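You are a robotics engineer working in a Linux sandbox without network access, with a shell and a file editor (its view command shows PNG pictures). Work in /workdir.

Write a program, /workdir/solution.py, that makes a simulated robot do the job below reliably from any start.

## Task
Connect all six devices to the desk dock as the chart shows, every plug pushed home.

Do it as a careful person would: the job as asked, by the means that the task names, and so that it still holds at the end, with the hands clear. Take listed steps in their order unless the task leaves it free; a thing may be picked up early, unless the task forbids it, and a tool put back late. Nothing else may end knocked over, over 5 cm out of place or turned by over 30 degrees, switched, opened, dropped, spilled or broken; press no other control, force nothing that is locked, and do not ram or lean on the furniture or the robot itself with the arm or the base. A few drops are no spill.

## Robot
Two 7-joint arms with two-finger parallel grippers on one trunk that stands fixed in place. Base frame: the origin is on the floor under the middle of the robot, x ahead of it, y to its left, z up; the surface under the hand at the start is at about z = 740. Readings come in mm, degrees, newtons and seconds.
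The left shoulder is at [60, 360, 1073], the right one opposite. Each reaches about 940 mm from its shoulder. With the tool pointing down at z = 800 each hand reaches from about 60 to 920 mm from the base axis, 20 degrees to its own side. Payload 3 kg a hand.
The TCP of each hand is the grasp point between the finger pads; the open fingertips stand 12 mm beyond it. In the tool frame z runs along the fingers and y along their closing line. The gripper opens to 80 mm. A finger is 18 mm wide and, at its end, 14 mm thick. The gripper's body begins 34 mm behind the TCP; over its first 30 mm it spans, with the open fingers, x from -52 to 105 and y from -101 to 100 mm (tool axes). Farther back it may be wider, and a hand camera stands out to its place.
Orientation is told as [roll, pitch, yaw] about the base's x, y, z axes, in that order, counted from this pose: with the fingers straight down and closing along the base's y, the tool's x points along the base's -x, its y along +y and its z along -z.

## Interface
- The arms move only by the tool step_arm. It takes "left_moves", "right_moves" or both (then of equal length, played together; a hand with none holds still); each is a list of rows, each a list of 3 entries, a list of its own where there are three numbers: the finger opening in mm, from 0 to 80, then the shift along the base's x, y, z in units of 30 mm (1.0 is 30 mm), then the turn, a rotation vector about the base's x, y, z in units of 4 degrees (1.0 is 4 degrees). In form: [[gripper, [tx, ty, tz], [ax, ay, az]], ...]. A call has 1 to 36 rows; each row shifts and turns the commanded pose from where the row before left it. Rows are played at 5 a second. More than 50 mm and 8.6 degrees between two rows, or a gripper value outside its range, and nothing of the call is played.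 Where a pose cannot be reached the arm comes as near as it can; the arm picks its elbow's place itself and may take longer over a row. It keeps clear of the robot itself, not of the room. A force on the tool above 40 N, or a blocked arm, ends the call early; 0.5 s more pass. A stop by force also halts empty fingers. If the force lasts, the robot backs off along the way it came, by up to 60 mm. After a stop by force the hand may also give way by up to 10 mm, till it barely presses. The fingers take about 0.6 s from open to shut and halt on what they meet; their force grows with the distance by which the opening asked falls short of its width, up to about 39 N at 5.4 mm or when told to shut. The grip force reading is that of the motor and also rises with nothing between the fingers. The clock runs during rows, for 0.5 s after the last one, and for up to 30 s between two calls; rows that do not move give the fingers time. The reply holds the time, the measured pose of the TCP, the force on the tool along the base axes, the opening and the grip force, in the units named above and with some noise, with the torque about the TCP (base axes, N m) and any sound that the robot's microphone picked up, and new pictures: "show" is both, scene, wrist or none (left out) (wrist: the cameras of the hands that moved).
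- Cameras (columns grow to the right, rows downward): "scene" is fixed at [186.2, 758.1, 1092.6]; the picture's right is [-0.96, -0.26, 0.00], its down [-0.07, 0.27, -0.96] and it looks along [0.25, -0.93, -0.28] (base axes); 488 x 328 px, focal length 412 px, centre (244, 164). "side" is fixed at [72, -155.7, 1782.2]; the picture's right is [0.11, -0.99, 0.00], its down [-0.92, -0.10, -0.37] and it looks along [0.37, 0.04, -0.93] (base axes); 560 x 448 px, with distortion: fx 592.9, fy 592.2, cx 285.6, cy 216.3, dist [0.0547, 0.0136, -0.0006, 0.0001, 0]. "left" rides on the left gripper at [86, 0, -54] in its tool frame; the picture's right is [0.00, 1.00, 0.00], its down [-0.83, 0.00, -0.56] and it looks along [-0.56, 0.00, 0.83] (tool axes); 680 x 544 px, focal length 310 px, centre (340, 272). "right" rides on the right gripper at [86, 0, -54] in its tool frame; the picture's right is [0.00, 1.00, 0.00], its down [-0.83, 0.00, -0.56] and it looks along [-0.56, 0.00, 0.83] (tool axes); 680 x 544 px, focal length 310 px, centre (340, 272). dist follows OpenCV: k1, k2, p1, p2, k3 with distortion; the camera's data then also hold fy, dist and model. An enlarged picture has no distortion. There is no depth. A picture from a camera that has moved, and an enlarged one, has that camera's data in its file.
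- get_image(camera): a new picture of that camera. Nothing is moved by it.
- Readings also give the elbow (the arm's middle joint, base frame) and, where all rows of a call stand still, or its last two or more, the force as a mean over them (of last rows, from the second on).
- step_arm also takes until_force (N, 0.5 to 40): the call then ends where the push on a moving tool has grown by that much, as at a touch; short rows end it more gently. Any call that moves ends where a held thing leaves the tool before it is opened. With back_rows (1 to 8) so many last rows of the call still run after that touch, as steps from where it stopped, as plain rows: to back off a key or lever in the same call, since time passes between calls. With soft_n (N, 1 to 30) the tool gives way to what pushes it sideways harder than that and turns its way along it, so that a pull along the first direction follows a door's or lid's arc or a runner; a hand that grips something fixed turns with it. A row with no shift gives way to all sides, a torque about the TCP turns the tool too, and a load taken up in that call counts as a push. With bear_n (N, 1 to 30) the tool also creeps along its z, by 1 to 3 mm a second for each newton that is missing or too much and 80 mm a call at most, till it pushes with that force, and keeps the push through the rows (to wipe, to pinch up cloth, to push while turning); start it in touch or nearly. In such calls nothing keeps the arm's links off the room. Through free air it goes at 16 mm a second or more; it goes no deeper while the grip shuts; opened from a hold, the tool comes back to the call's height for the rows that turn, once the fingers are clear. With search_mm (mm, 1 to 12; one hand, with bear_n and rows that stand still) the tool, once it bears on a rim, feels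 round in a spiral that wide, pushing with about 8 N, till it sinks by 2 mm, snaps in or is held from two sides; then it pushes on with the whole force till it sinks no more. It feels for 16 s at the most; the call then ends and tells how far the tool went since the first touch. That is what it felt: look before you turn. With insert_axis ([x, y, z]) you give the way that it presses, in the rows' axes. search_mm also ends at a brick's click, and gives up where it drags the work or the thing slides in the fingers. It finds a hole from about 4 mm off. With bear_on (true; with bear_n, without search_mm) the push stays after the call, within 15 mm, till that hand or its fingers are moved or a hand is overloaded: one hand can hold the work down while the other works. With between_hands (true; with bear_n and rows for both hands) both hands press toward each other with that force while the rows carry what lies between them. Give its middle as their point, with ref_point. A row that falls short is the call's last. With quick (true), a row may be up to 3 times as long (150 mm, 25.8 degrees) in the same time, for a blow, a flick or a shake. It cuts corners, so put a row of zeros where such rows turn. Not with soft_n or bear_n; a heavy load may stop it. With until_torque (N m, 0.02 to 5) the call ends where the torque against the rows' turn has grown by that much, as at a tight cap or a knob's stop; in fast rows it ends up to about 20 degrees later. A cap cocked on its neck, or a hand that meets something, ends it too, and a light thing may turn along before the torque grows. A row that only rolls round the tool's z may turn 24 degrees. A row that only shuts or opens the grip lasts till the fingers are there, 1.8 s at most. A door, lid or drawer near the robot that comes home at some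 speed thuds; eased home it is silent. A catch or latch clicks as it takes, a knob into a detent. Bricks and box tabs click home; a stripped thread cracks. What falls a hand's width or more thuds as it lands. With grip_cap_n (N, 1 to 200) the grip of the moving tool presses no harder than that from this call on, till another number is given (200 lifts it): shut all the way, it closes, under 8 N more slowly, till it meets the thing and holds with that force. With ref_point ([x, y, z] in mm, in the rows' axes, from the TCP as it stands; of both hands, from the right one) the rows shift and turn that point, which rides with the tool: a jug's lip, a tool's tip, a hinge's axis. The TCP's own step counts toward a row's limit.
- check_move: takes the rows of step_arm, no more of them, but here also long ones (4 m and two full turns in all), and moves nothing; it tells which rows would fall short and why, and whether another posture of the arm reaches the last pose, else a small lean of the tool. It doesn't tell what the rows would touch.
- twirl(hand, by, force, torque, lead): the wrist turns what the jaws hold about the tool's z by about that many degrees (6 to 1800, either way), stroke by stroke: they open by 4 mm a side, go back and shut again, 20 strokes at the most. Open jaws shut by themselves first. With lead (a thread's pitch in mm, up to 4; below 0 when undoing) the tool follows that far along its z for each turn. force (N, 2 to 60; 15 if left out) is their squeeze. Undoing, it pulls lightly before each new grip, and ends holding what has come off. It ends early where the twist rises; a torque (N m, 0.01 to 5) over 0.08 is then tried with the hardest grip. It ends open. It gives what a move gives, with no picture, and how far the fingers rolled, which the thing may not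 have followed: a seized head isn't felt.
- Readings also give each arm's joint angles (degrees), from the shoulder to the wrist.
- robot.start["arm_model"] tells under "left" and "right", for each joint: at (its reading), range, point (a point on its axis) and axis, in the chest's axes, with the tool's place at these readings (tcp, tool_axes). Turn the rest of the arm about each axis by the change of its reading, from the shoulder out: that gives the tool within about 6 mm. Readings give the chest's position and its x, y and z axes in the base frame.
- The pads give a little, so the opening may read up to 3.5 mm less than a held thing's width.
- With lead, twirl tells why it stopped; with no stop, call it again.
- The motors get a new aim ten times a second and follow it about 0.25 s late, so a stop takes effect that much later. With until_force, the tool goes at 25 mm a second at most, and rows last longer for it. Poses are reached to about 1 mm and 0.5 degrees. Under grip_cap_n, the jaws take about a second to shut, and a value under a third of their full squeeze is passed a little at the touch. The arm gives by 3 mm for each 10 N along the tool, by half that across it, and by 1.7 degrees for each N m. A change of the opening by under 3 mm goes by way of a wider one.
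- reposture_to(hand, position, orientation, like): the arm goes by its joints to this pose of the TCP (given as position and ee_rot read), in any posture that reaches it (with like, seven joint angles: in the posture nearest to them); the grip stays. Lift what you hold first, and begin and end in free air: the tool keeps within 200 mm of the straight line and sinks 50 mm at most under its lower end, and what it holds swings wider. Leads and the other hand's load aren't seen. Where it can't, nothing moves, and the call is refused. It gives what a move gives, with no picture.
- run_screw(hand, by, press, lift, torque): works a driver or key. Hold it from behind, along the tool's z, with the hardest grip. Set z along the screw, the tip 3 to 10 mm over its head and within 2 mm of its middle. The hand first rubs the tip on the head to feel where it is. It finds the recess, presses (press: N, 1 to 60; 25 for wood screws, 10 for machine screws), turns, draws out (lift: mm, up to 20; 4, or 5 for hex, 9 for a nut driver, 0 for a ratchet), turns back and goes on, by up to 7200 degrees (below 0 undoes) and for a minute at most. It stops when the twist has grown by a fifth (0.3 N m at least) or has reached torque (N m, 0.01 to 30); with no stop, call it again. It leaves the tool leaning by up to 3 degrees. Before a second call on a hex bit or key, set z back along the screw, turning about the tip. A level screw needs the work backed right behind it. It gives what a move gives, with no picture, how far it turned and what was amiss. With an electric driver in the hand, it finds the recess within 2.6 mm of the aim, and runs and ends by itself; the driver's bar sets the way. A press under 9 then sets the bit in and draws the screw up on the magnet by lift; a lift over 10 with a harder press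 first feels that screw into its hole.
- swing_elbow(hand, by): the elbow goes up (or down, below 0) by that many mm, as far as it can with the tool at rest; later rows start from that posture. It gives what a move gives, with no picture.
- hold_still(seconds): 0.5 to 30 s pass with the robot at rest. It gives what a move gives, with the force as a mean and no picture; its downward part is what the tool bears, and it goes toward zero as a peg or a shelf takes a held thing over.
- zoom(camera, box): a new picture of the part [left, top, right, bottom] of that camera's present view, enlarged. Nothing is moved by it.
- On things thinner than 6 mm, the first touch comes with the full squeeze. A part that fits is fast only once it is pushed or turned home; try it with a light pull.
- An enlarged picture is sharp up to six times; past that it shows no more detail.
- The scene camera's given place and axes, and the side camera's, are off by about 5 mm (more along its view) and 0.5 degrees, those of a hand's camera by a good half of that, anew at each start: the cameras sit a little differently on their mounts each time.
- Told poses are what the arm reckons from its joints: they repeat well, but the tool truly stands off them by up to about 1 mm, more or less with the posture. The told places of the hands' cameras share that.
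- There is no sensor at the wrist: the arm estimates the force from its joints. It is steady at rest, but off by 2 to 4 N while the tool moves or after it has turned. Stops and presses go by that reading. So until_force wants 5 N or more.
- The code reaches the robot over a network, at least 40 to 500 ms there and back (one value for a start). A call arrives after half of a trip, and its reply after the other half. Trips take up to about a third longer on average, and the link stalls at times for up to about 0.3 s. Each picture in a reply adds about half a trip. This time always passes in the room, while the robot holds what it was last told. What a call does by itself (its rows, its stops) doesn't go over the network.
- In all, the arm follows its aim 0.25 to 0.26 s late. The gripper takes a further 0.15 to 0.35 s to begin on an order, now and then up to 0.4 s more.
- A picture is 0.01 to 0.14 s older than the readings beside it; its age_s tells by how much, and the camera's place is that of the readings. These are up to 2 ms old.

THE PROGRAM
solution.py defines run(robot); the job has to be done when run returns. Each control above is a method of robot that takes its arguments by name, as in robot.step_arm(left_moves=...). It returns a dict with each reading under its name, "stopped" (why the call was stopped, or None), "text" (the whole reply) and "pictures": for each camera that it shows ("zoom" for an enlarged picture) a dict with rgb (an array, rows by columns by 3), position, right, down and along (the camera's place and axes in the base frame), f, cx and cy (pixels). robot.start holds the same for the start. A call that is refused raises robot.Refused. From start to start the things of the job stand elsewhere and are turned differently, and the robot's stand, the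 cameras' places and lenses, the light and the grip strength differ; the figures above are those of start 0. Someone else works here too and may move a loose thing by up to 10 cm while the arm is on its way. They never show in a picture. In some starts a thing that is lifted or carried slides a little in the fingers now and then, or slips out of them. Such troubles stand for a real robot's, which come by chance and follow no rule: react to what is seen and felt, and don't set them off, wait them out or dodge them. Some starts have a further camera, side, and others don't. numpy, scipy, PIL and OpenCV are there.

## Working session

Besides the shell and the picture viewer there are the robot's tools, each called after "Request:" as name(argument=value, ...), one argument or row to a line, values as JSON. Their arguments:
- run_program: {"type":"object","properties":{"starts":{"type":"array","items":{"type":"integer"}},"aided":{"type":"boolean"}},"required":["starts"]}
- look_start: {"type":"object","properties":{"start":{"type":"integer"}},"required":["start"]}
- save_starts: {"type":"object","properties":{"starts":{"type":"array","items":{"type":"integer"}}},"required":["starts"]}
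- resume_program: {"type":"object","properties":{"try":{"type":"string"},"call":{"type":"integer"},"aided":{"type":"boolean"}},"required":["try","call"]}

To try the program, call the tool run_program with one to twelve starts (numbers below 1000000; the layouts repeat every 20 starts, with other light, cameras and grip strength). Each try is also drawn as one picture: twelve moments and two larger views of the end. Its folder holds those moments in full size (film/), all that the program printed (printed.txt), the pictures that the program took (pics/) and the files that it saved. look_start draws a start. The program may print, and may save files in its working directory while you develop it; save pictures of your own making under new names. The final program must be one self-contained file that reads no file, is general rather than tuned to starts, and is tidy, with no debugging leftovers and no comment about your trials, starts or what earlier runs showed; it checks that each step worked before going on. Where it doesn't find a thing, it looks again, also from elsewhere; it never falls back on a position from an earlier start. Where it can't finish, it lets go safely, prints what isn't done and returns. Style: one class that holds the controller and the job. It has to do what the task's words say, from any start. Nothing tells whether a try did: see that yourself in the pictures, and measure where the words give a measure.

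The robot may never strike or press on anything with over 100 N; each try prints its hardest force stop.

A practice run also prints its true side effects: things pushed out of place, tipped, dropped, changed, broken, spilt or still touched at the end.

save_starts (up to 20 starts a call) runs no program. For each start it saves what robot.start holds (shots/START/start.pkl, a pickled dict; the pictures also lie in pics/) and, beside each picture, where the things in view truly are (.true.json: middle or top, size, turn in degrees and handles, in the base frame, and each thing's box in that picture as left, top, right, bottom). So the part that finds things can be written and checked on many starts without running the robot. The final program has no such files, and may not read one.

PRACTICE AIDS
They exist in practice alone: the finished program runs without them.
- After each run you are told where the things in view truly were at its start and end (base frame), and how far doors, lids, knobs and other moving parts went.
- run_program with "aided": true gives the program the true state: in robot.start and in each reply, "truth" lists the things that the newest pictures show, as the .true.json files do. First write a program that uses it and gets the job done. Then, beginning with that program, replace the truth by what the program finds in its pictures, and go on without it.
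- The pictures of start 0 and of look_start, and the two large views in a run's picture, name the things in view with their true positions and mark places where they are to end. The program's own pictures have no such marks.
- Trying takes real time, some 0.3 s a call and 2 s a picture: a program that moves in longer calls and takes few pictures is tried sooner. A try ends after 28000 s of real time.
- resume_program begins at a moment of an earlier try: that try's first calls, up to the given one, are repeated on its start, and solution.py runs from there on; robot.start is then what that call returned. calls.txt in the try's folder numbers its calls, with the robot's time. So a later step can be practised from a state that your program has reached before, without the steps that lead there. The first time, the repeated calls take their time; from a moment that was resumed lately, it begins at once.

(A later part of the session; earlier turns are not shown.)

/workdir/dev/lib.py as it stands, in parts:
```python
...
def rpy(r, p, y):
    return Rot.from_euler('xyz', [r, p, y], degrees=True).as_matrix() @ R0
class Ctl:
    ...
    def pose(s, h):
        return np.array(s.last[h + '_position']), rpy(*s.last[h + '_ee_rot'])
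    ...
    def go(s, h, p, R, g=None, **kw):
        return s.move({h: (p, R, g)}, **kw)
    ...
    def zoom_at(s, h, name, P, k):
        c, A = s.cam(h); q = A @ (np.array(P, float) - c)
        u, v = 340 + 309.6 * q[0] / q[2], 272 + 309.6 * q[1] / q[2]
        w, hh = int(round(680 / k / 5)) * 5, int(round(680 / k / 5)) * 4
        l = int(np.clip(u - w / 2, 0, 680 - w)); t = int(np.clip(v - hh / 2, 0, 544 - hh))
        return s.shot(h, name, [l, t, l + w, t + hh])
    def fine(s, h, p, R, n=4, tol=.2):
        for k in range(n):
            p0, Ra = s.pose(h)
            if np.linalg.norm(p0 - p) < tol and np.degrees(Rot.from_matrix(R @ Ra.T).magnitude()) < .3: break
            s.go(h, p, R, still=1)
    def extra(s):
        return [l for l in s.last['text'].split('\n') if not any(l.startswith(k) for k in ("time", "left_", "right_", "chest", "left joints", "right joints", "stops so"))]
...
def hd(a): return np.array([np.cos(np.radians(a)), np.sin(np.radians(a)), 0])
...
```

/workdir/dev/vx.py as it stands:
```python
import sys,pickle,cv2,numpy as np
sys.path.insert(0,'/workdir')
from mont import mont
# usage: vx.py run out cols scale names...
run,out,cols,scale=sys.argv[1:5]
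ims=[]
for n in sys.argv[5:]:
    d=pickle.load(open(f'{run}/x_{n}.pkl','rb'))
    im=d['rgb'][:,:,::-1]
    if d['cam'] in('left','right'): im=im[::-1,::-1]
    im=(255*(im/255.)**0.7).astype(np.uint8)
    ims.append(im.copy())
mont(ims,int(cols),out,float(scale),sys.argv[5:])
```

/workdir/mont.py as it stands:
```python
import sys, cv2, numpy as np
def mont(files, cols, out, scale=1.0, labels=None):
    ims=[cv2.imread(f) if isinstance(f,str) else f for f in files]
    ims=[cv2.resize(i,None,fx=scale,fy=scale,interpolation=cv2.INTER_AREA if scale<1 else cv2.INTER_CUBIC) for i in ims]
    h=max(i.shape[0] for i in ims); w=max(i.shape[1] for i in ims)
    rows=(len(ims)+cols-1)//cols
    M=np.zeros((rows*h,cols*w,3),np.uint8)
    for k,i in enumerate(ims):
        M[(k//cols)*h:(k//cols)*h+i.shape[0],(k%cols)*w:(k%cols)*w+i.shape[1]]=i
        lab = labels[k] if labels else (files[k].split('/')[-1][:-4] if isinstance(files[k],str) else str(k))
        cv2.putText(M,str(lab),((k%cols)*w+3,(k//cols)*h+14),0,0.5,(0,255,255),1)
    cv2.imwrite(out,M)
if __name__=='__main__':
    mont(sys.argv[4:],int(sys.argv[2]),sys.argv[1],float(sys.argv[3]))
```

View /workdir/v/a.png

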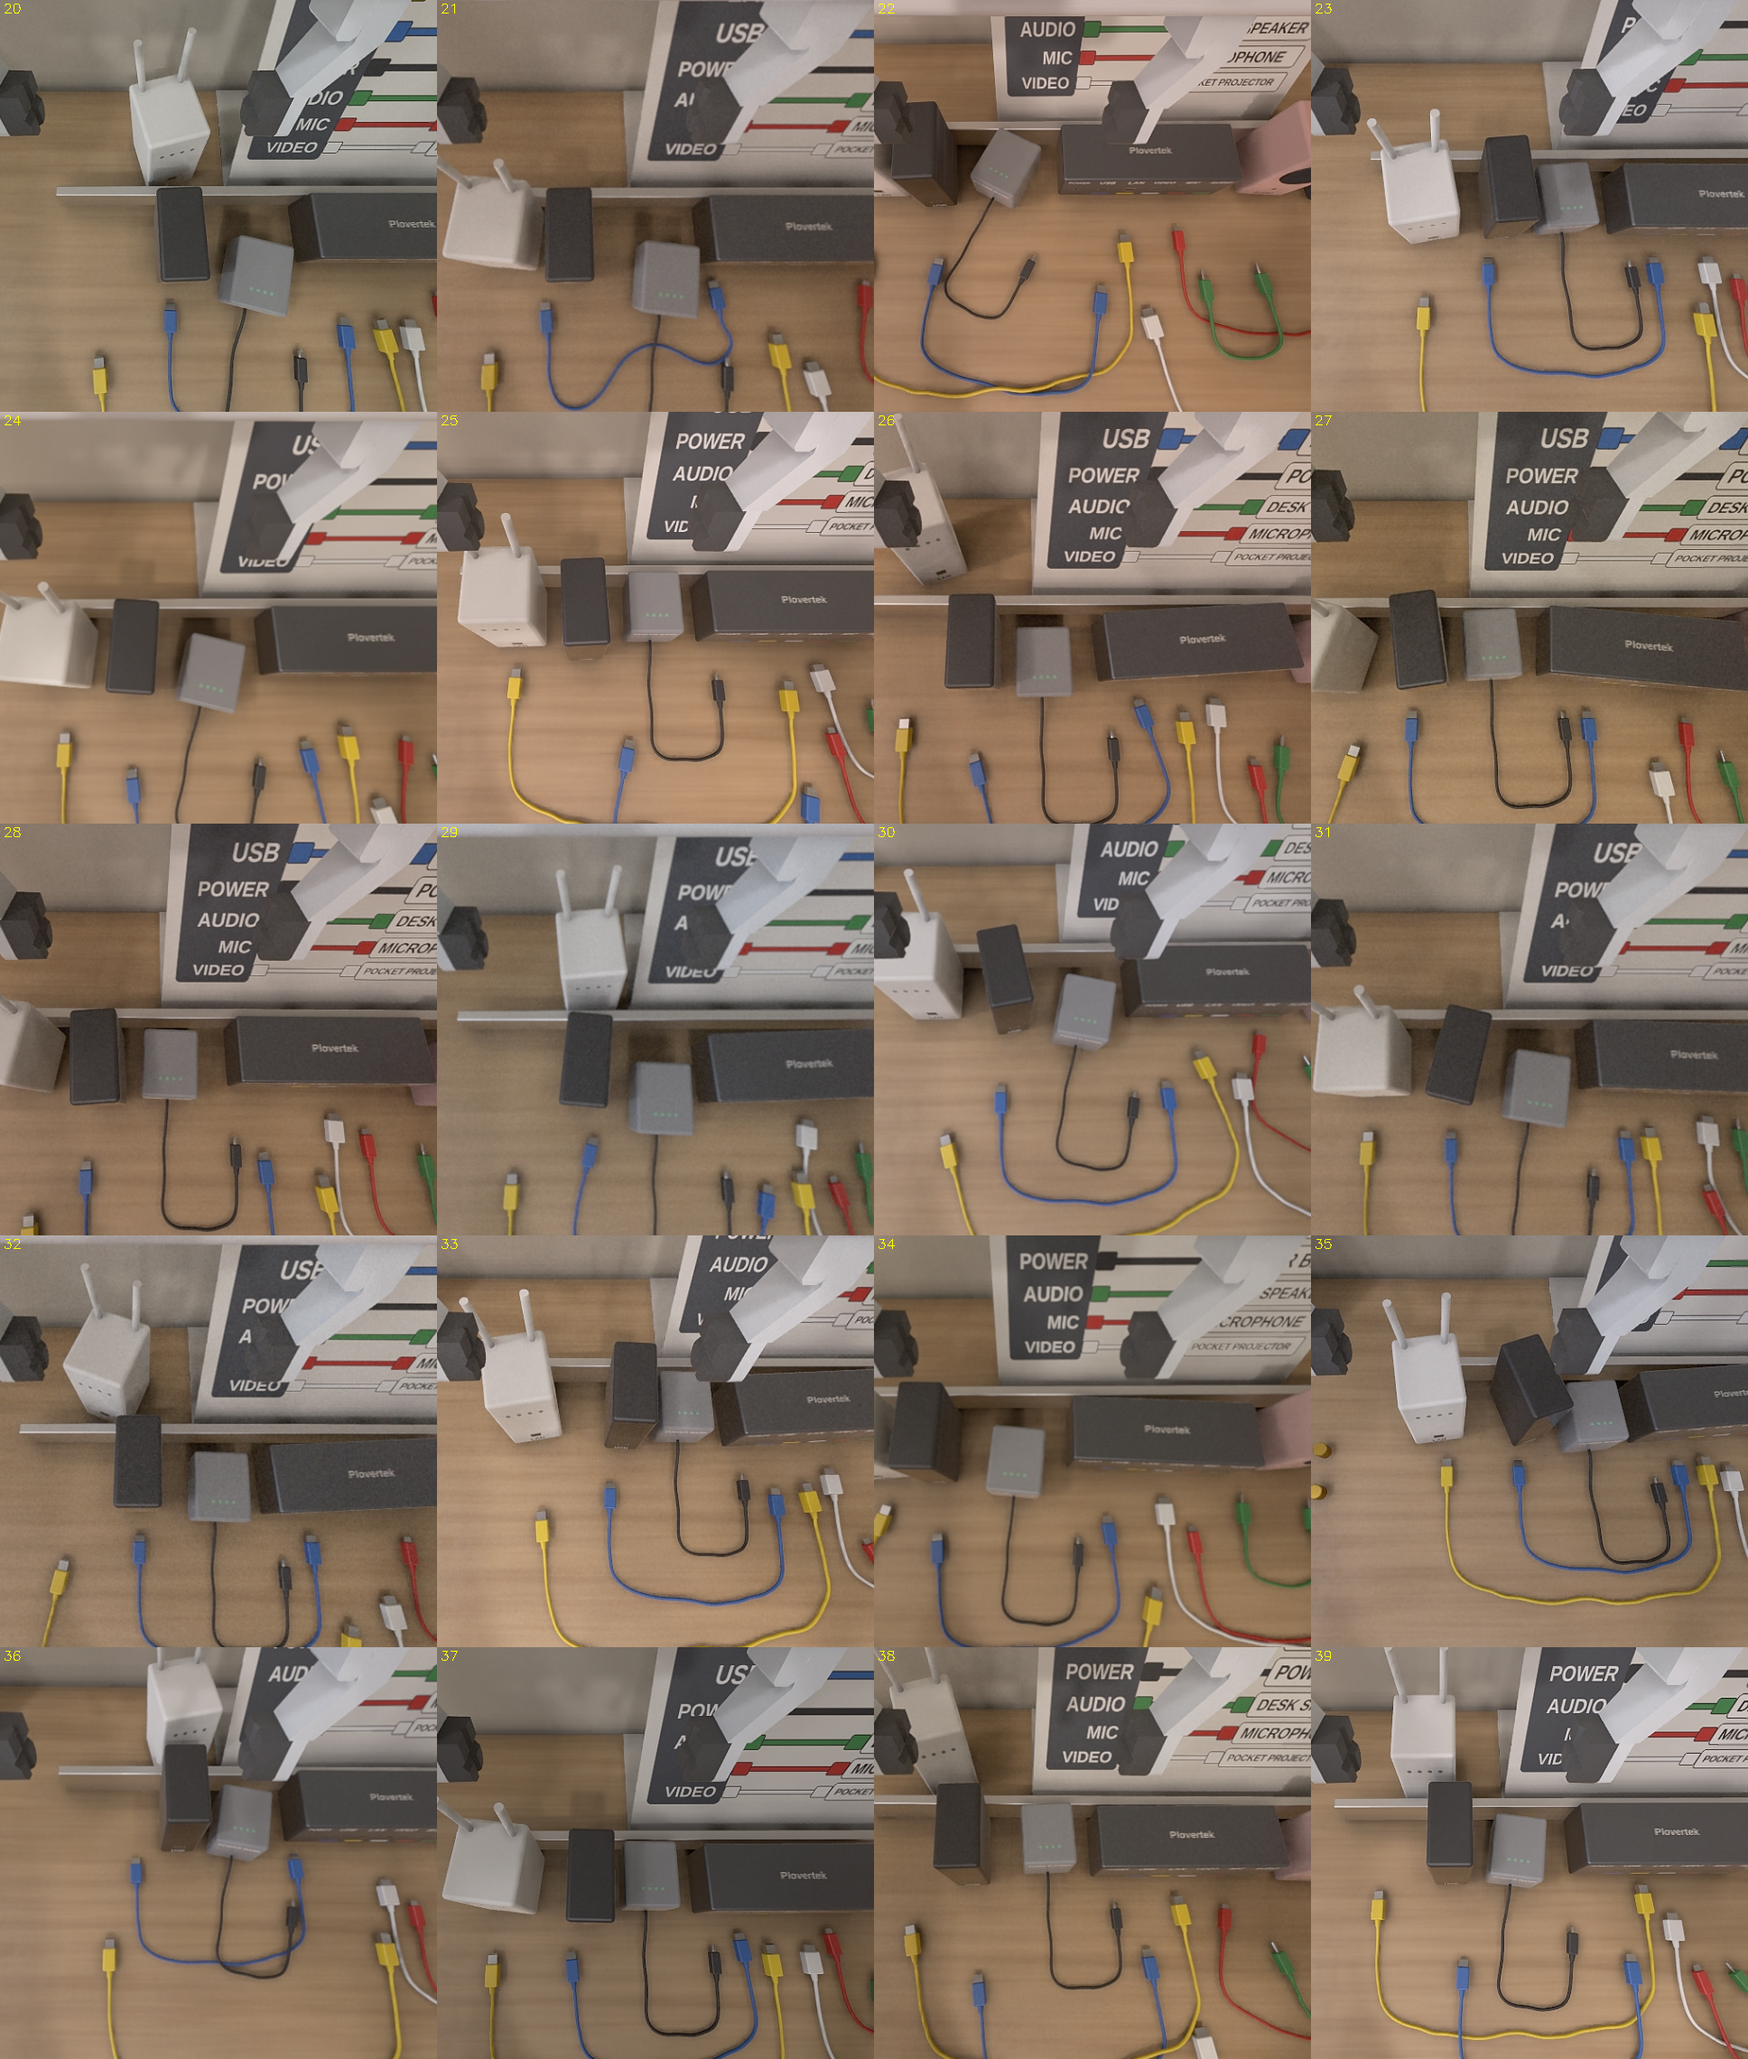

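View /workdir/v/b.png

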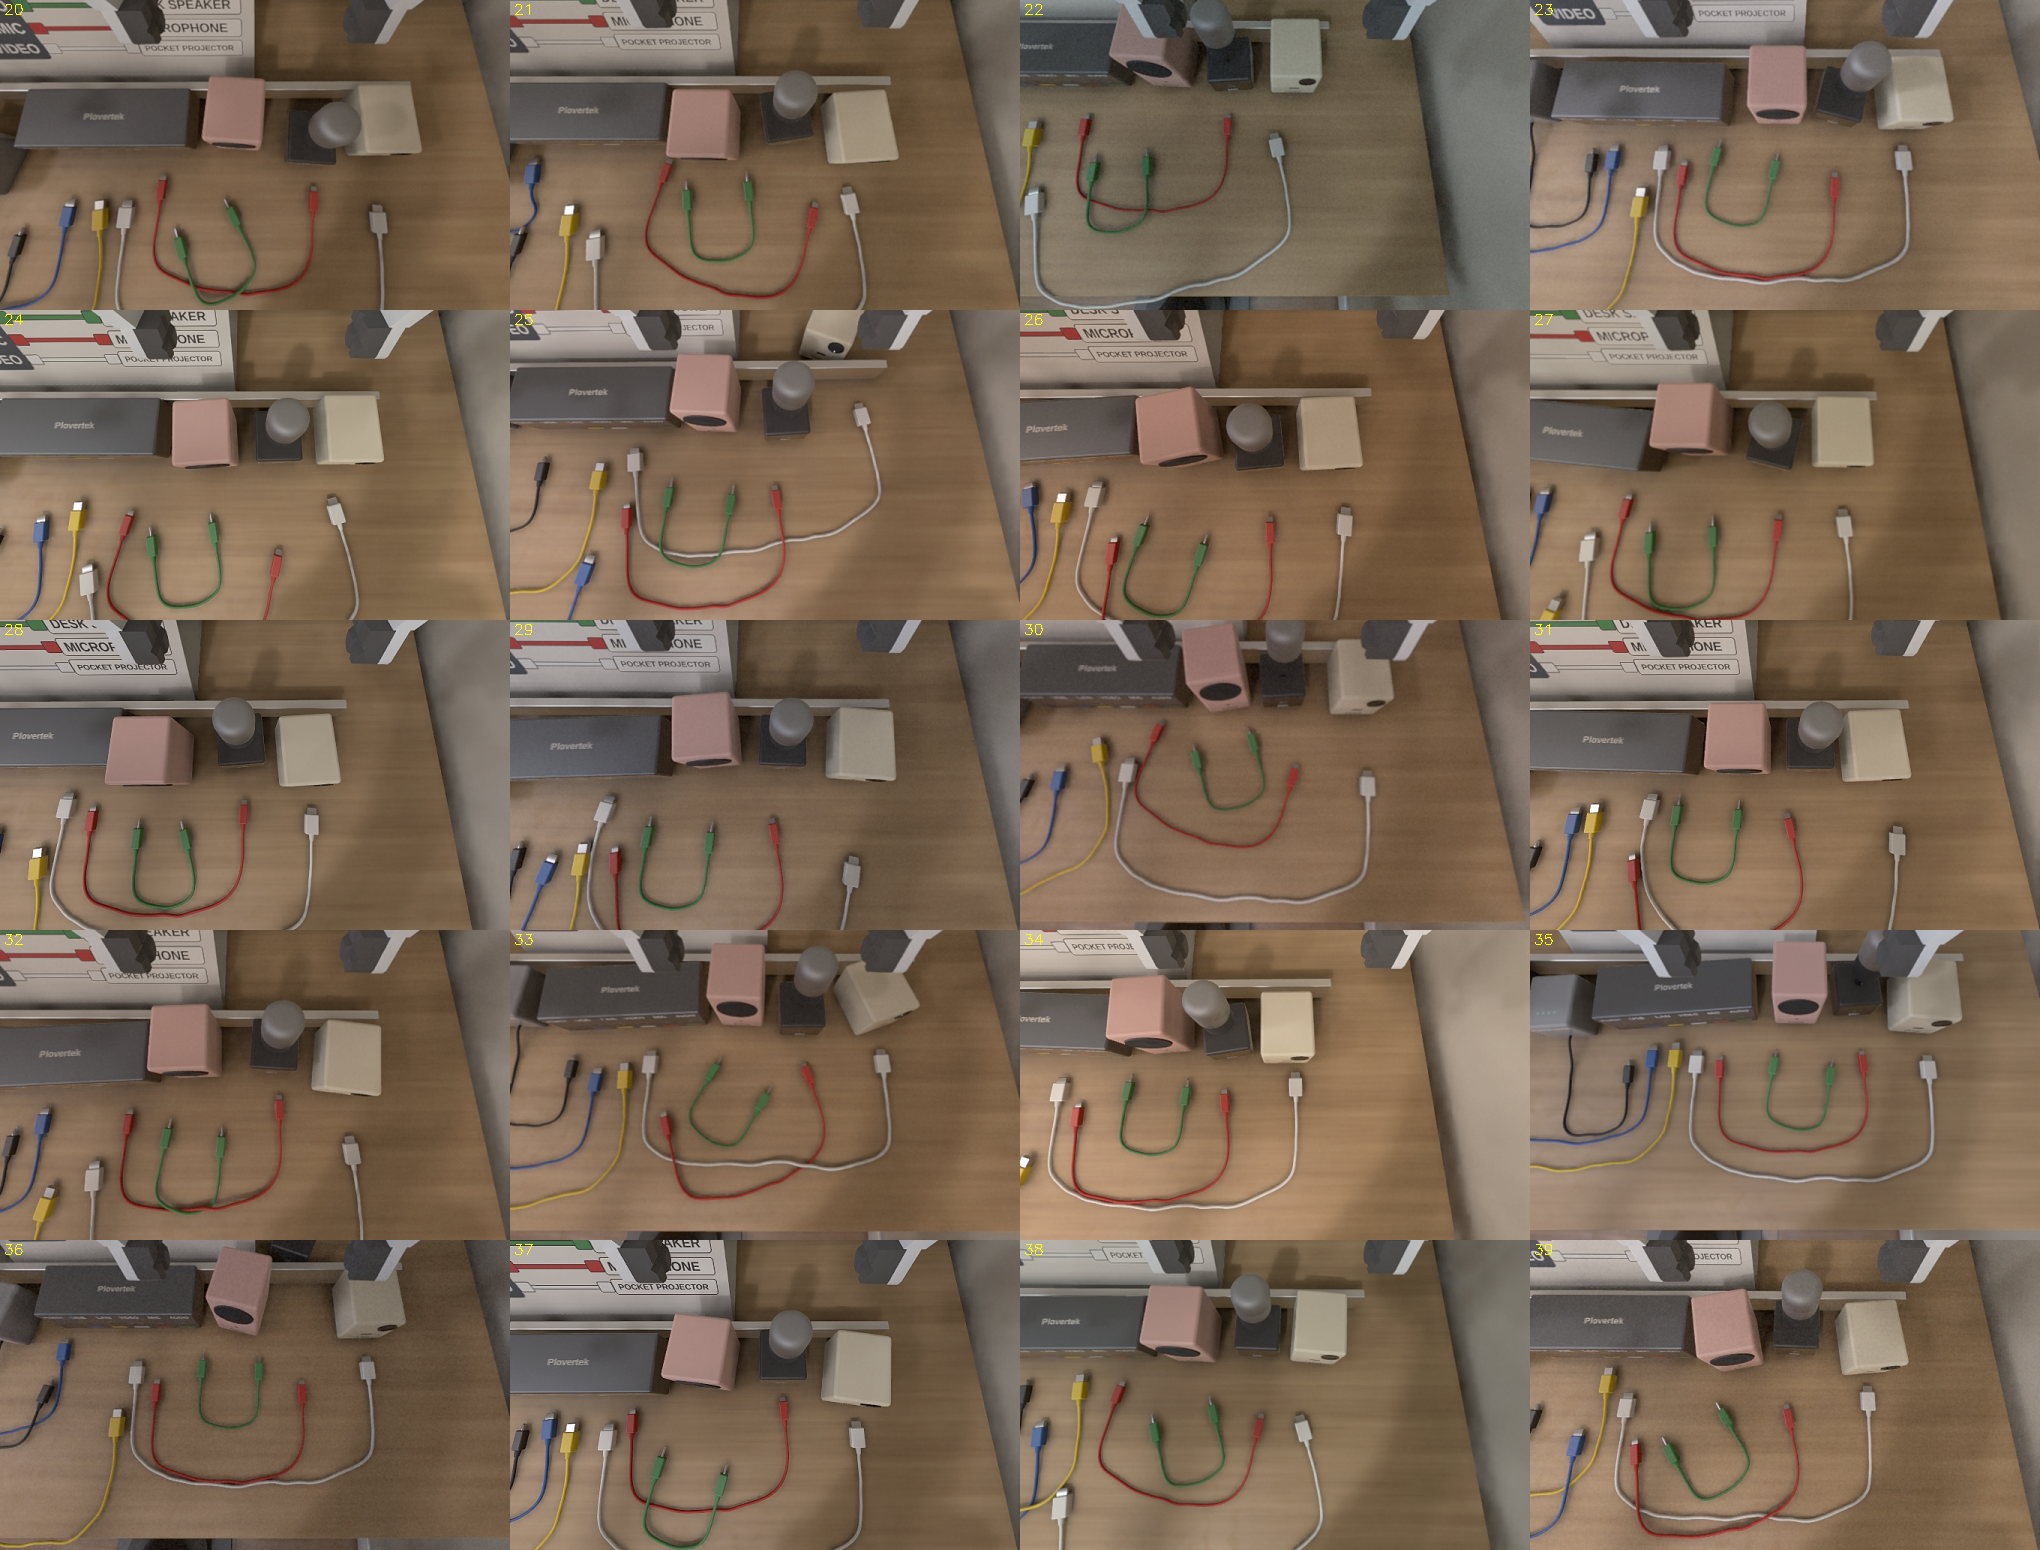

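```bash
cd /workdir; cut -c1-110 runs/006_start1/calls.txt | head -40; python dev/vx.py runs/006_start1 v/a.png 3 0.6 pre grip lift far near side
```

```text
1 2.0 s step_arm
2 2.2 s check_move
3 6.2 s step_arm
4 7.3 s step_arm
5 8.3 s step_arm
6 9.4 s step_arm
7 10.4 s step_arm
8 11.4 s step_arm
9 11.6 s zoom
10 13.8 s step_arm
11 14.9 s step_arm
12 15.9 s step_arm
13 16.9 s step_arm
14 18.0 s step_arm
15 19.6 s step_arm
16 19.8 s zoom
17 20.9 s step_arm
18 21.1 s zoom
19 21.3 s get_image
20 22.6 s step_arm
21 22.7 s zoom
22 23.8 s step_arm
23 24.9 s step_arm
24 25.9 s step_arm
25 26.9 s step_arm
26 28.0 s step_arm
27 28.1 s zoom
28 28.3 s get_image
29 29.6 s step_arm
30 30.9 s step_arm
31 32.1 s step_arm
32 33.4 s step_arm
33 34.6 s step_arm
34 35.8 s step_arm
35 37.1 s step_arm
36 38.3 s step_arm
37 39.5 s step_arm
38 40.8 s step_arm
39 42.0 s step_arm
40 43.3 s step_arm
```

View /workdir/v/a.png

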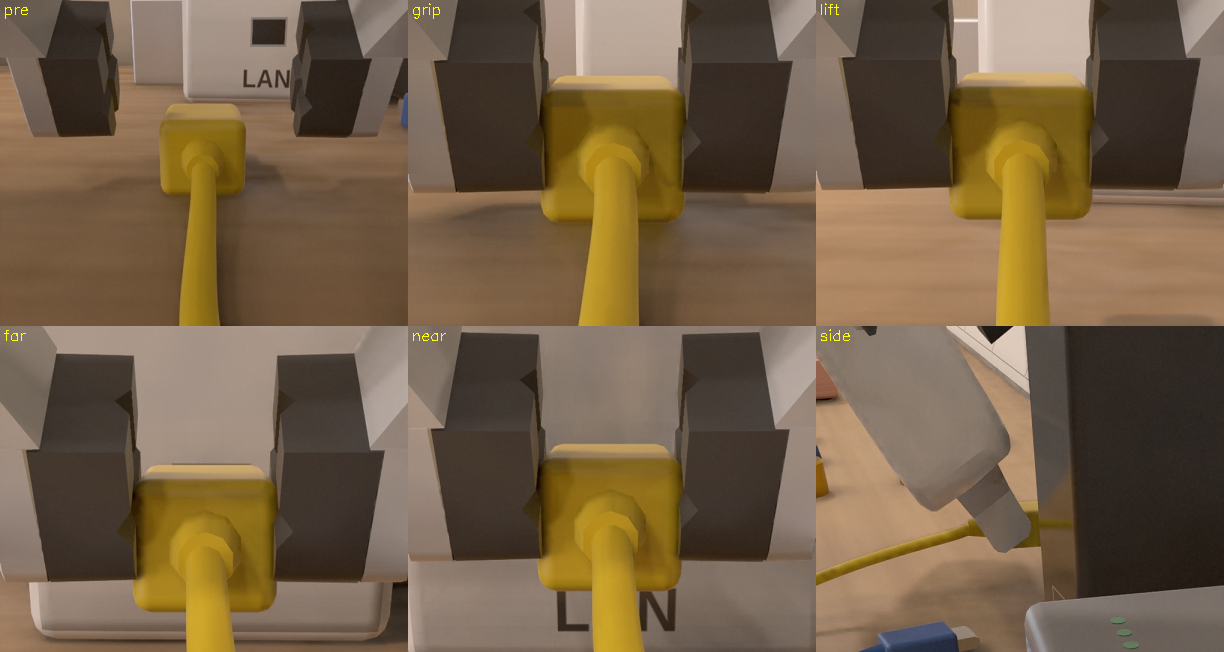

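```bash
cd /workdir; cat >> dev/lib.py <<'E'
class Cmd(Ctl):
    """tracks the commanded pose"""
    def __init__(s, robot):
        Ctl.__init__(s, robot); s.cmd = {h: Ctl.pose(s, h) for h in ('left', 'right')}; s.quiet = 1
    def to(s, h, p, R, g=None, step=40., rstep=7., still=0, **kw):
        p0, Ra = s.cmd[h]; p = np.array(p, float)
        if g is not None: s.grip[h] = g
        rv = Rot.from_matrix(R @ Ra.T).as_rotvec(degrees=True)
        n = max(1, int(np.ceil(np.linalg.norm(p - p0) / step)), int(np.ceil(np.linalg.norm(rv) / rstep)))
        rows = [[float(s.grip[h]), ((p - p0) / n / 30).tolist(), (rv / n / 4).tolist()]] * n + [[float(s.grip[h]), [0, 0, 0], [0, 0, 0]]] * still
        s.last = s.r.step_arm(**{h + '_moves': rows}, **kw)
        s.cmd[h] = s.pose(h) if s.last['stopped'] else (p, R)
        return s.last
E
cat > dev/e7.py <<'E'
def run(robot):
    c = Cmd(robot); h = 'left'; c.grip[h] = 0
    b = -4.76; port = np.array([551.87, 319.1, 768.9]); R = rpy(0, -30, b); zg = 9.8
    L = hd(b + 90)
    G = lambda gap, u=0, v=0: port - hd(b) * (39.5 + gap) + Z * (zg + v) + L * u
    def rel():
        d = c.pose(h)[0] - G(0); return np.round([d @ hd(b), d @ L, d[2]], 1)
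    # seat the router against the rail with the tip off the port
    c.to(h, G(4, 0, 5), R, still=1); c.to(h, G(-7, 0, 5), R, step=1.5, still=2); print('seat', rel(), c.last['left_wrist_force'])
    c.to(h, G(2, 0, 5), R, still=1)
    for u, v in [(4,0),(3,0),(2,0),(1.5,0),(1,0),(0,0),(-1,0),(-1.5,0),(-2,0),(-3,0),(-4,0),(0,4),(0,3),(0,2),(0,1.5),(0,1),(0,-1),(0,-1.5),(0,-2),(0,-3),(0,-4)]:
        c.to(h, G(1, u, v), R, still=1); r0 = rel()
        c.to(h, G(-7, u, v), R, step=2, still=2)
        print(u, v, r0, rel(), c.last['left_wrist_force'], c.extra())
        c.to(h, G(1, u, v), R, step=4)
    c.zoom_at(h, 'end', port, 5)
E
cat dev/lib.py dev/e7.py > solution.py
```

```text
(no output)
```

Request:
resume_program(
  try="006_start1",
  call=28,
  aided=true,
)

```text
start 1: the program ran to its end; ended at 124 s after 67 calls; force stops 1, the hardest at 40 N; side effects: dk router lead b is still touched; picture: runs/009_start1/film.png
truly, at the start (base frame, mm): yellow lead middle [307.0, 144.0, 742.0]; yellow plug middle [443.0, -34.0, 747.0], turned -86.0 degrees; yellow plug middle [421.0, 336.0, 747.0], turned -87.0 degrees; blue lead middle [430.0, 151.0, 742.0]; blue plug middle [511.0, 38.0, 745.0], turned -83.0 degrees; blue plug middle [483.0, 267.0, 745.0], turned -83.0 degrees; black lead middle [388.0, 102.0, 744.0]; black plug middle [415.0, 36.0, 746.0], turned -98.0 degrees; green lead middle [418.0, -257.0, 743.0]; green plug middle [477.0, -202.0, 745.0], turned -82.0 degrees; green plug middle [490.0, -294.0, 745.0], turned -82.0 degrees; red lead middle [392.0, -251.0, 742.0]; red plug middle [513.0, -166.0, 745.0], turned -106.0 degrees; red plug middle [449.0, -388.0, 745.0], turned -106.0 degrees; white lead middle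 [318.0, -281.0, 742.0]; white plug middle [410.0, -77.0, 745.0], turned -81.0 degrees
truly, at the end (base frame, mm): yellow lead middle [360.0, 151.0, 745.0]; yellow plug middle [443.0, -34.0, 747.0], turned -87.0 degrees; yellow plug middle [523.0, 323.0, 765.0], turned -95.0 degrees; blue lead middle [430.0, 151.0, 742.0]; blue plug middle [511.0, 38.0, 745.0], turned -83.0 degrees; blue plug middle [483.0, 267.0, 745.0], turned -83.0 degrees; black lead middle [388.0, 102.0, 744.0]; black plug middle [415.0, 36.0, 746.0], turned -98.0 degrees; green lead middle [418.0, -257.0, 743.0]; green plug middle [477.0, -202.0, 745.0], turned -82.0 degrees; green plug middle [490.0, -294.0, 745.0], turned -82.0 degrees; red lead middle [392.0, -251.0, 742.0]; red plug middle [513.0, -166.0, 745.0], turned -106.0 degrees; red plug middle [449.0, -388.0, 745.0], turned -106.0 degrees; white lead middle [318.0, -281.0, 742.0]; white plug middle [410.0, -77.0, 745.0], turned -81.0 degrees
seat [ 3.1 -0.5  5.1] [-8.7, -1.8, 1.7]
4 0 [-1.5  3.4 -0.1] [3.  3.4 0.3] [-11.1, -1.7, -0.6] []
3 0 [-1.4  3.5  0. ] [ 3.2  2.3 -0.2] [-10.7, -1.7, 0.1] []
2 0 [-1.7  1.4 -0.2] [ 3.   2.2 -0.3] [-12.7, 1.1, 2.0] []
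1.5 0 [-2.3  1.5 -0.6] [ 3.1  1.5 -0.1] [-11.3, -1.0, 1.2] []
1 0 [-2.1  1.3 -0.3] [ 3.2  1.5 -0.5] [-10.7, -0.8, 1.7] []
0 0 [-2.  -0.4 -0.5] [ 3.4  0.5 -0.6] [-7.1, 0.2, 2.1] []
-1 0 [-1.6 -0.9 -0.7] [ 3.4 -0.2 -0.3] [-7.1, -1.0, -0.4] []
-1.5 0 [-2.1 -0.5 -0.4] [ 3.5 -0.9 -0.6] [-6.8, -0.1, 1.2] []
-2 0 [-1.9 -1.1  0.2] [ 5.5 -1.8 -0.7] [-0.4, -0.5, 0.6] []
-3 0 [-1.9 -2.7 -0.3] [ 5.  -2.1 -1.1] [-2.2, -1.1, -0.8] []
-4 0 [-2.7 -3.7 -0.3] [ 5.4 -3.  -0.8] [0.1, -0.3, -1.5] []
0 4 [-2.9  1.   3.4] [3.1 1.  4. ] [-8.0, 1.6, 1.0] []
0 3 [-2.8  0.5  2.6] [3.2 1.1 2.8] [-7.9, -2.1, 1.6] []
0 2 [-2.7  0.8  1.6] [3.3 0.6 1.9] [-5.2, -1.7, 1.2] []
0 1.5 [-2.7  1.   1.5] [3.2 1.2 1.6] [-8.6, -0.3, 1.0] []
0 1 [-2.7  1.2  0.9] [3.1 1.2 0.7] [-4.3, 0.5, 2.9] []
0 -1 [-2.7  1.2 -1.1] [ 3.1  1.1 -1.2] [-3.9, -1.0, 1.4] []
0 -1.5 [-3.   1.2 -1.3] [ 3.1  1.  -1.8] [-3.8, 0.1, 1.1] []
0 -2 [-3.   1.5 -1.8] [ 3.2  1.2 -1.8] [-4.8, -4.1, 1.6] []
0 -3 [-3.1  1.3 -3.1] [ 3.1  1.4 -3.2] [-3.9, -1.4, 0.0] []
0 -4 [-3.3  1.4 -4.3] [ 3.2  1.5 -4.4] [-4.0, -1.3, 1.6] []
```

```bash
cd /workdir; python - <<'E'
s=open('dev/lib.py').read()
s=s[:s.index('class Cmd(Ctl)')]
s+='''def shift(c, h, d, step=2., still=0, **kw):
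    d = np.array(d, float); n = max(1, int(np.ceil(np.linalg.norm(d) / step)))
    c.last = c.r.step_arm(**{h + '_moves': [[float(c.grip[h]), (d / n / 30).tolist(), [0, 0, 0]]] * n + [[float(c.grip[h]), [0, 0, 0], [0, 0, 0]]] * still}, **kw)
    return c.last
'''
open('dev/lib.py','w').write(s)
E
cat > dev/e7.py <<'E'
def run(robot):
    c = Ctl(robot); h = 'left'; c.grip[h] = 0; c.quiet = 1
    b = -4.76; port = np.array([551.87, 319.1, 768.9]); R = rpy(0, -30, b); zg = 9.8
    G = lambda gap, u=0, v=0: port - hd(b) * (39.5 + gap) + Z * (zg + v) + hd(b + 90) * u
    def rel():
        d = c.pose(h)[0] - G(0); return np.round([d @ hd(b), d @ hd(b + 90), d[2]], 1)
    c.go(h, G(4, 0, 6), R, still=1); shift(c, h, hd(b) * 13, still=2); print('seat', rel(), c.last['left_wrist_force']); shift(c, h, -hd(b) * 13, 5)
    b = 0; R = rpy(0, -30, 0); port = np.array([555.3, 315.5, 768.9])
    c.go(h, G(10, 0, -12), R, still=1); c.zoom_at(h, 'port', port, 5)
    c.go(h, G(5, 0, 0), R, still=1)
    for u, v in [(4,0),(3,0),(2,0),(1,0),(0,0),(-1,0),(-2,0),(-3,0),(-4,0),(-5,0),(0,4),(0,3),(0,2),(0,1),(0,-1),(0,-2),(0,-3),(0,-4)]:
        c.go(h, G(2, u, v), R, still=1); c.fine(h, G(2, u, v), R, 2); r0 = rel()
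        shift(c, h, hd(b) * 7, still=2)
        print(u, v, r0, rel(), c.last['left_wrist_force'], c.extra())
        shift(c, h, -hd(b) * 7, 4)
E
cat dev/lib.py dev/e7.py > solution.py
```

```text
(no output)
```

Request:
resume_program(
  try="006_start1",
  call=28,
)

```text
start 1: the program ran to its end; ended at 144 s after 96 calls; force stops 0; side effects: dk router lead b is still touched; picture: runs/010_start1/film.png
truly, at the start (base frame, mm): yellow lead middle [307.0, 144.0, 742.0]; yellow plug middle [443.0, -34.0, 747.0], turned -86.0 degrees; yellow plug middle [421.0, 336.0, 747.0], turned -87.0 degrees; blue lead middle [430.0, 151.0, 742.0]; blue plug middle [511.0, 38.0, 745.0], turned -83.0 degrees; blue plug middle [483.0, 267.0, 745.0], turned -83.0 degrees; black lead middle [388.0, 102.0, 744.0]; black plug middle [415.0, 36.0, 746.0], turned -98.0 degrees; green lead middle [418.0, -257.0, 743.0]; green plug middle [477.0, -202.0, 745.0], turned -82.0 degrees; green plug middle [490.0, -294.0, 745.0], turned -82.0 degrees; red lead middle [392.0, -251.0, 742.0]; red plug middle [513.0, -166.0, 745.0], turned -106.0 degrees; red plug middle [449.0, -388.0, 745.0], turned -106.0 degrees; white lead middle [318.0, -281.0, 742.0]; white plug middle [410.0, -77.0, 745.0], turned -81.0 degrees
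truly, at the end (base frame, mm): yellow lead middle [360.0, 148.0, 745.0]; yellow plug middle [443.0, -34.0, 747.0], turned -87.0 degrees; yellow plug middle [529.0, 316.0, 765.0], turned -90.0 degrees; blue lead middle [430.0, 151.0, 742.0]; blue plug middle [511.0, 38.0, 745.0], turned -83.0 degrees; blue plug middle [483.0, 267.0, 745.0], turned -83.0 degrees; black lead middle [388.0, 102.0, 744.0]; black plug middle [415.0, 36.0, 746.0], turned -98.0 degrees; green lead middle [418.0, -257.0, 743.0]; green plug middle [477.0, -202.0, 745.0], turned -82.0 degrees; green plug middle [490.0, -294.0, 745.0], turned -82.0 degrees; red lead middle [392.0, -251.0, 742.0]; red plug middle [513.0, -166.0, 745.0], turned -106.0 degrees; red plug middle [449.0, -388.0, 745.0], turned -106.0 degrees; white lead middle [318.0, -281.0, 742.0]; white plug middle [410.0, -77.0, 745.0], turned -81.0 degrees
seat [ 3.3 -1.5  6.5] [-17.7, -2.9, 4.0]
4 0 [-1.7  4.   0.3] [0.7 3.1 0.4] [-18.7, -3.8, -0.4] []
3 0 [-2.4  2.7  0. ] [ 1.1  2.3 -0.1] [-13.9, -3.1, 0.4] []
2 0 [-2.3  2.7 -0.6] [ 1.2  1.6 -0.4] [-12.2, -1.0, -0.3] []
1 0 [-1.6  1.1 -0.2] [1.6 0.9 0.1] [-11.9, -2.9, 2.2] []
0 0 [-2.1  0.2  0. ] [ 2.  -1.1 -0.2] [-11.8, -1.6, 1.4] []
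-1 0 [-1.7 -0.8 -0.1] [ 1.8 -1.1  0.1] [-11.3, 0.5, 0.3] []
-2 0 [-1.9 -1.7 -0.2] [ 1.9 -1.8 -0.2] [-10.9, -0.5, 0.5] []
-3 0 [-2.5 -3.  -0.3] [ 4.6 -3.6 -0.6] [-1.1, -2.0, -1.8] []
-4 0 [-2.3 -3.7  0.2] [ 4.  -3.9 -0.6] [-1.9, -1.7, 0.2] []
-5 0 [-2.  -5.1  0.3] [ 4.6 -4.1 -0.6] [-1.6, -0.1, -1.8] []
0 4 [-2.2 -0.   4.2] [ 1.9 -0.1  4.4] [-13.2, -1.6, 2.2] []
0 3 [-2.2 -0.6  3. ] [ 1.8 -0.8  3.3] [-11.2, -2.2, 1.6] []
0 2 [-1.5 -0.   2.4] [1.9 0.3 2.5] [-11.2, -0.9, 0.9] []
0 1 [-1.7  0.1  0.7] [ 1.9 -0.2  1. ] [-12.4, -1.5, 1.2] []
0 -1 [-1.8 -0.5 -1.2] [ 2.1 -0.6 -1.3] [-9.7, -1.5, 2.5] []
0 -2 [-1.8 -0.  -2.3] [ 1.9  0.  -2.2] [-9.4, -1.9, 2.3] []
0 -3 [-2.4  0.3 -3.7] [ 1.7  0.6 -3.5] [-9.3, -0.9, 1.1] []
0 -4 [-2.2  0.3 -4.3] [ 1.7  0.5 -4.3] [-10.6, -0.6, 2.0] []
```

```bash
cd /workdir; python dev/vx.py runs/010_start1 v/a.png 1 1 port; python - <<'E'
import cv2
from mont import mont
mont([cv2.imread('v/a.png'),cv2.resize(cv2.imread('runs/010_start1/film.png'),None,fx=.6,fy=.6)],2,'v/a.png')
E
```

```text
(no output)
```

View /workdir/v/a.png

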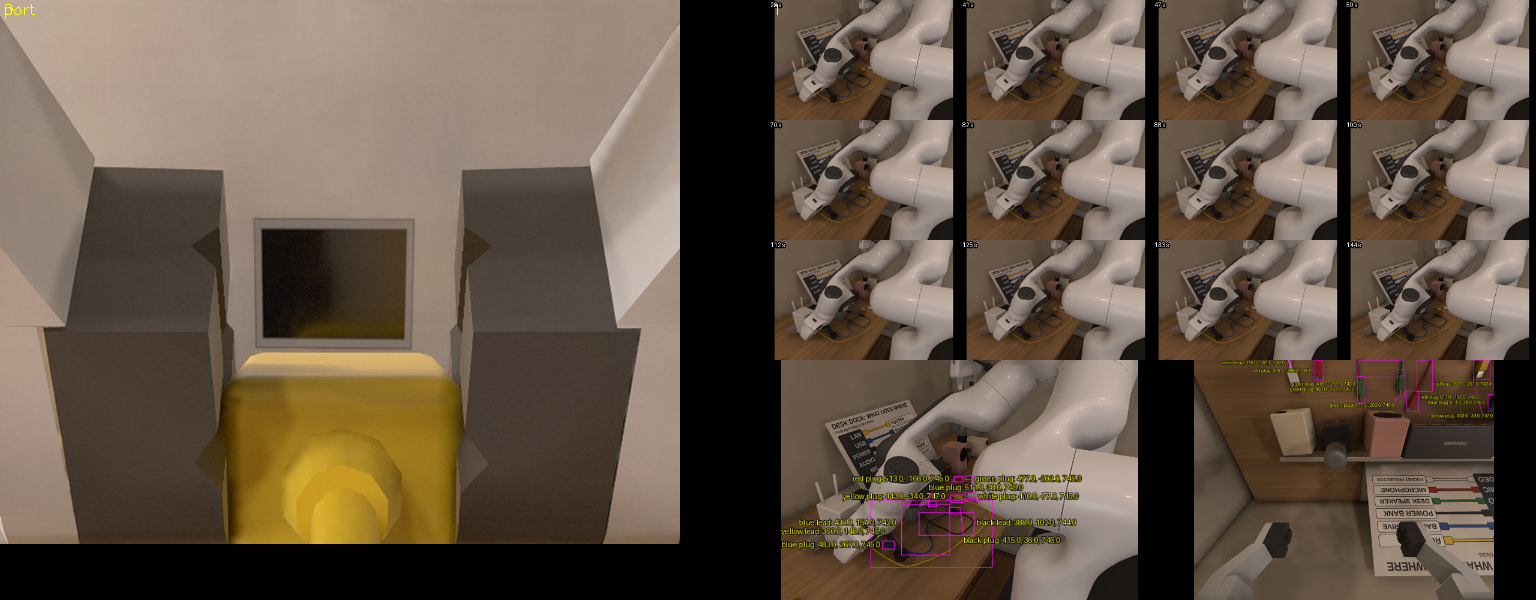

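```bash
cd /workdir; cat > dev/e7.py <<'E'
def run(robot):
    c = Ctl(robot); h = 'left'; c.grip[h] = 0; c.quiet = 1
    b = -4.76; port = np.array([551.87, 319.1, 768.9]); R = rpy(0, -30, b); zg = 9.8
    G = lambda gap, u=0, v=0: port - hd(b) * (39.5 + gap) + Z * (zg + v) + hd(b + 90) * u
    def rel():
        d = c.pose(h)[0] - G(0); return np.round([d @ hd(b), d @ hd(b + 90), d[2]], 1)
    b = 0; R = rpy(0, -30, 0); port = np.array([557.3, 312, 768.9])
    for k in range(3):
        c.go(h, G(10, 0, 7), R, still=1); shift(c, h, hd(b) * 16, still=2); print('seat', rel(), c.last['left_wrist_force']); shift(c, h, -hd(b) * 13, 5)
    c.go(h, G(10, 0, -12), R, still=1); c.zoom_at(h, 'port', port, 5)
    c.go(h, G(5, 0, 0), R, still=1)
    def probe(u, v):
        c.go(h, G(2, u, v), R, still=1); c.fine(h, G(2, u, v), R, 2); r0 = rel()
        shift(c, h, hd(b) * 6, still=2); r1 = rel()
        print(u, v, r0, r1, c.last['left_wrist_force'], c.extra())
        ok = r1[0] - r0[0] > 4.3
        shift(c, h, -hd(b) * 6, 4)
        return ok
    us = [u for u in np.arange(-3, 3.1, .5) if probe(u, 0)]
    u = np.mean(us) if us else 0
    for v in np.arange(-3, 3.1, .5): probe(u, v)
E
cat dev/lib.py dev/e7.py > solution.py
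```

```text
(no output)
```

Request:
resume_program(
  try="006_start1",
  call=28,
)

```text
start 1: the program ran to its end; ended at 196 s after 141 calls; force stops 0; side effects: dk router lead b is still touched; picture: runs/011_start1/film.png
truly, at the start (base frame, mm): yellow lead middle [307.0, 144.0, 742.0]; yellow plug middle [443.0, -34.0, 747.0], turned -86.0 degrees; yellow plug middle [421.0, 336.0, 747.0], turned -87.0 degrees; blue lead middle [430.0, 151.0, 742.0]; blue plug middle [511.0, 38.0, 745.0], turned -83.0 degrees; blue plug middle [483.0, 267.0, 745.0], turned -83.0 degrees; black lead middle [388.0, 102.0, 744.0]; black plug middle [415.0, 36.0, 746.0], turned -98.0 degrees; green lead middle [418.0, -257.0, 743.0]; green plug middle [477.0, -202.0, 745.0], turned -82.0 degrees; green plug middle [490.0, -294.0, 745.0], turned -82.0 degrees; red lead middle [392.0, -251.0, 742.0]; red plug middle [513.0, -166.0, 745.0], turned -106.0 degrees; red plug middle [449.0, -388.0, 745.0], turned -106.0 degrees; white lead middle [318.0, -281.0, 742.0]; white plug middle [410.0, -77.0, 745.0], turned -81.0 degrees
truly, at the end (base frame, mm): yellow lead middle [360.0, 147.0, 748.0]; yellow plug middle [443.0, -34.0, 747.0], turned -87.0 degrees; yellow plug middle [530.0, 312.0, 772.0], turned -90.0 degrees; blue lead middle [430.0, 151.0, 742.0]; blue plug middle [511.0, 38.0, 745.0], turned -83.0 degrees; blue plug middle [483.0, 267.0, 745.0], turned -83.0 degrees; black lead middle [388.0, 102.0, 744.0]; black plug middle [415.0, 36.0, 746.0], turned -98.0 degrees; green lead middle [418.0, -257.0, 743.0]; green plug middle [477.0, -202.0, 745.0], turned -82.0 degrees; green plug middle [490.0, -294.0, 745.0], turned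 -82.0 degrees; red lead middle [392.0, -251.0, 742.0]; red plug middle [513.0, -166.0, 745.0], turned -106.0 degrees; red plug middle [449.0, -388.0, 745.0], turned -106.0 degrees; white lead middle [318.0, -281.0, 742.0]; white plug middle [410.0, -77.0, 745.0], turned -81.0 degrees
seat [-0.7 -3.6  7.4] [-19.3, -7.2, 4.8]
seat [ 0.1 -0.6  7.7] [-20.3, -3.3, -0.1]
seat [ 0.  -0.3  7.2] [-17.6, -3.4, 0.2]
-3.0 0 [-2.  -2.5  0.3] [ 0.  -2.3  0. ] [-10.6, -1.3, 1.3] []
-2.5 0 [-2.5 -2.   0.7] [ 0.1 -1.6  0.6] [-10.6, -0.6, 2.3] []
-2.0 0 [-2.5 -1.5 -0.3] [ 2.7 -0.9 -0.7] [-2.0, -0.6, -2.5] []
-1.5 0 [-2.1 -1.6  0. ] [ 2.9 -0.8 -0.7] [-2.1, 0.2, 0.0] []
-1.0 0 [-1.9 -1.2  0.2] [ 3.4 -0.5 -0.3] [-1.8, 1.2, -0.2] []
-0.5 0 [-2.2 -0.9 -0.4] [ 3.5 -0.4 -0.3] [-2.3, -0.6, 0.9] []
0.0 0 [-1.6 -0.2 -0.1] [ 3.3 -0.4 -0.6] [-1.5, 0.2, 0.3] []
0.5 0 [-1.8  0.7  0.2] [ 3.   0.7 -0.5] [-2.5, -1.9, 0.8] []
1.0 0 [-1.9  0.5 -0.5] [ 2.6  0.8 -0.3] [-1.4, -0.3, -0.7] []
1.5 0 [-2.3  1.   0.4] [ 3.1  1.4 -0.4] [-4.0, -1.4, 2.3] []
2.0 0 [-1.6  2.  -0.3] [ 2.8  1.5 -0.3] [-2.1, -2.5, -0.1] []
2.5 0 [-2.1  2.5  0.1] [ 3.   2.1 -0.5] [-3.7, -1.7, 0.6] []
3.0 0 [-1.8  2.9 -0.5] [ 0.2  2.4 -0.6] [-12.8, -3.3, 2.1] []
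0.25 -3.0 [-2.1  0.4 -3.5] [ 1.4  0.5 -2.4] [-6.0, -0.7, 4.2] []
0.25 -2.5 [-2.8 -0.  -2.4] [ 2.9  0.  -1.6] [-1.2, -1.0, 3.3] []
0.25 -2.0 [-2.2  0.3 -2.6] [ 3.1  0.1 -2.4] [-1.4, -1.8, 1.5] []
0.25 -1.5 [-2.2  0.5 -1.7] [ 3.7  0.2 -1.7] [-4.3, -0.8, -0.5] []
0.25 -1.0 [-2.2 -0.3 -1.3] [ 3.  -0.1 -1.9] [-2.1, 0.5, -1.1] []
0.25 -0.5 [-2.1  0.1 -0.4] [ 3.4 -0.1 -1.1] [-2.3, -0.3, -1.3] []
0.25 0.0 [-2.1 -0.   0.1] [ 3.4  0.3 -0.6] [-1.2, -1.0, -0.3] []
0.25 0.5 [-2.3  0.6  0.8] [2.7 0.7 0.1] [-3.1, -0.4, -1.7] []
0.25 1.0 [-2.2  0.7  0.4] [2.8 0.6 0.3] [-2.1, 0.3, -1.7] []
0.25 1.5 [-2.2 -0.4  1.4] [3.1 0.4 0.7] [0.1, 0.2, -1.2] []
0.25 2.0 [-2.1  0.1  2.2] [3.4 0.2 2. ] [-4.0, -2.2, -0.9] []
0.25 2.5 [-2.4  0.2  1.8] [2.7 0.4 1.8] [-0.5, 0.3, -1.0] []
0.25 3.0 [-1.9  0.6  3.3] [2.2 0.6 3. ] [-2.4, -2.5, -2.8] []
```

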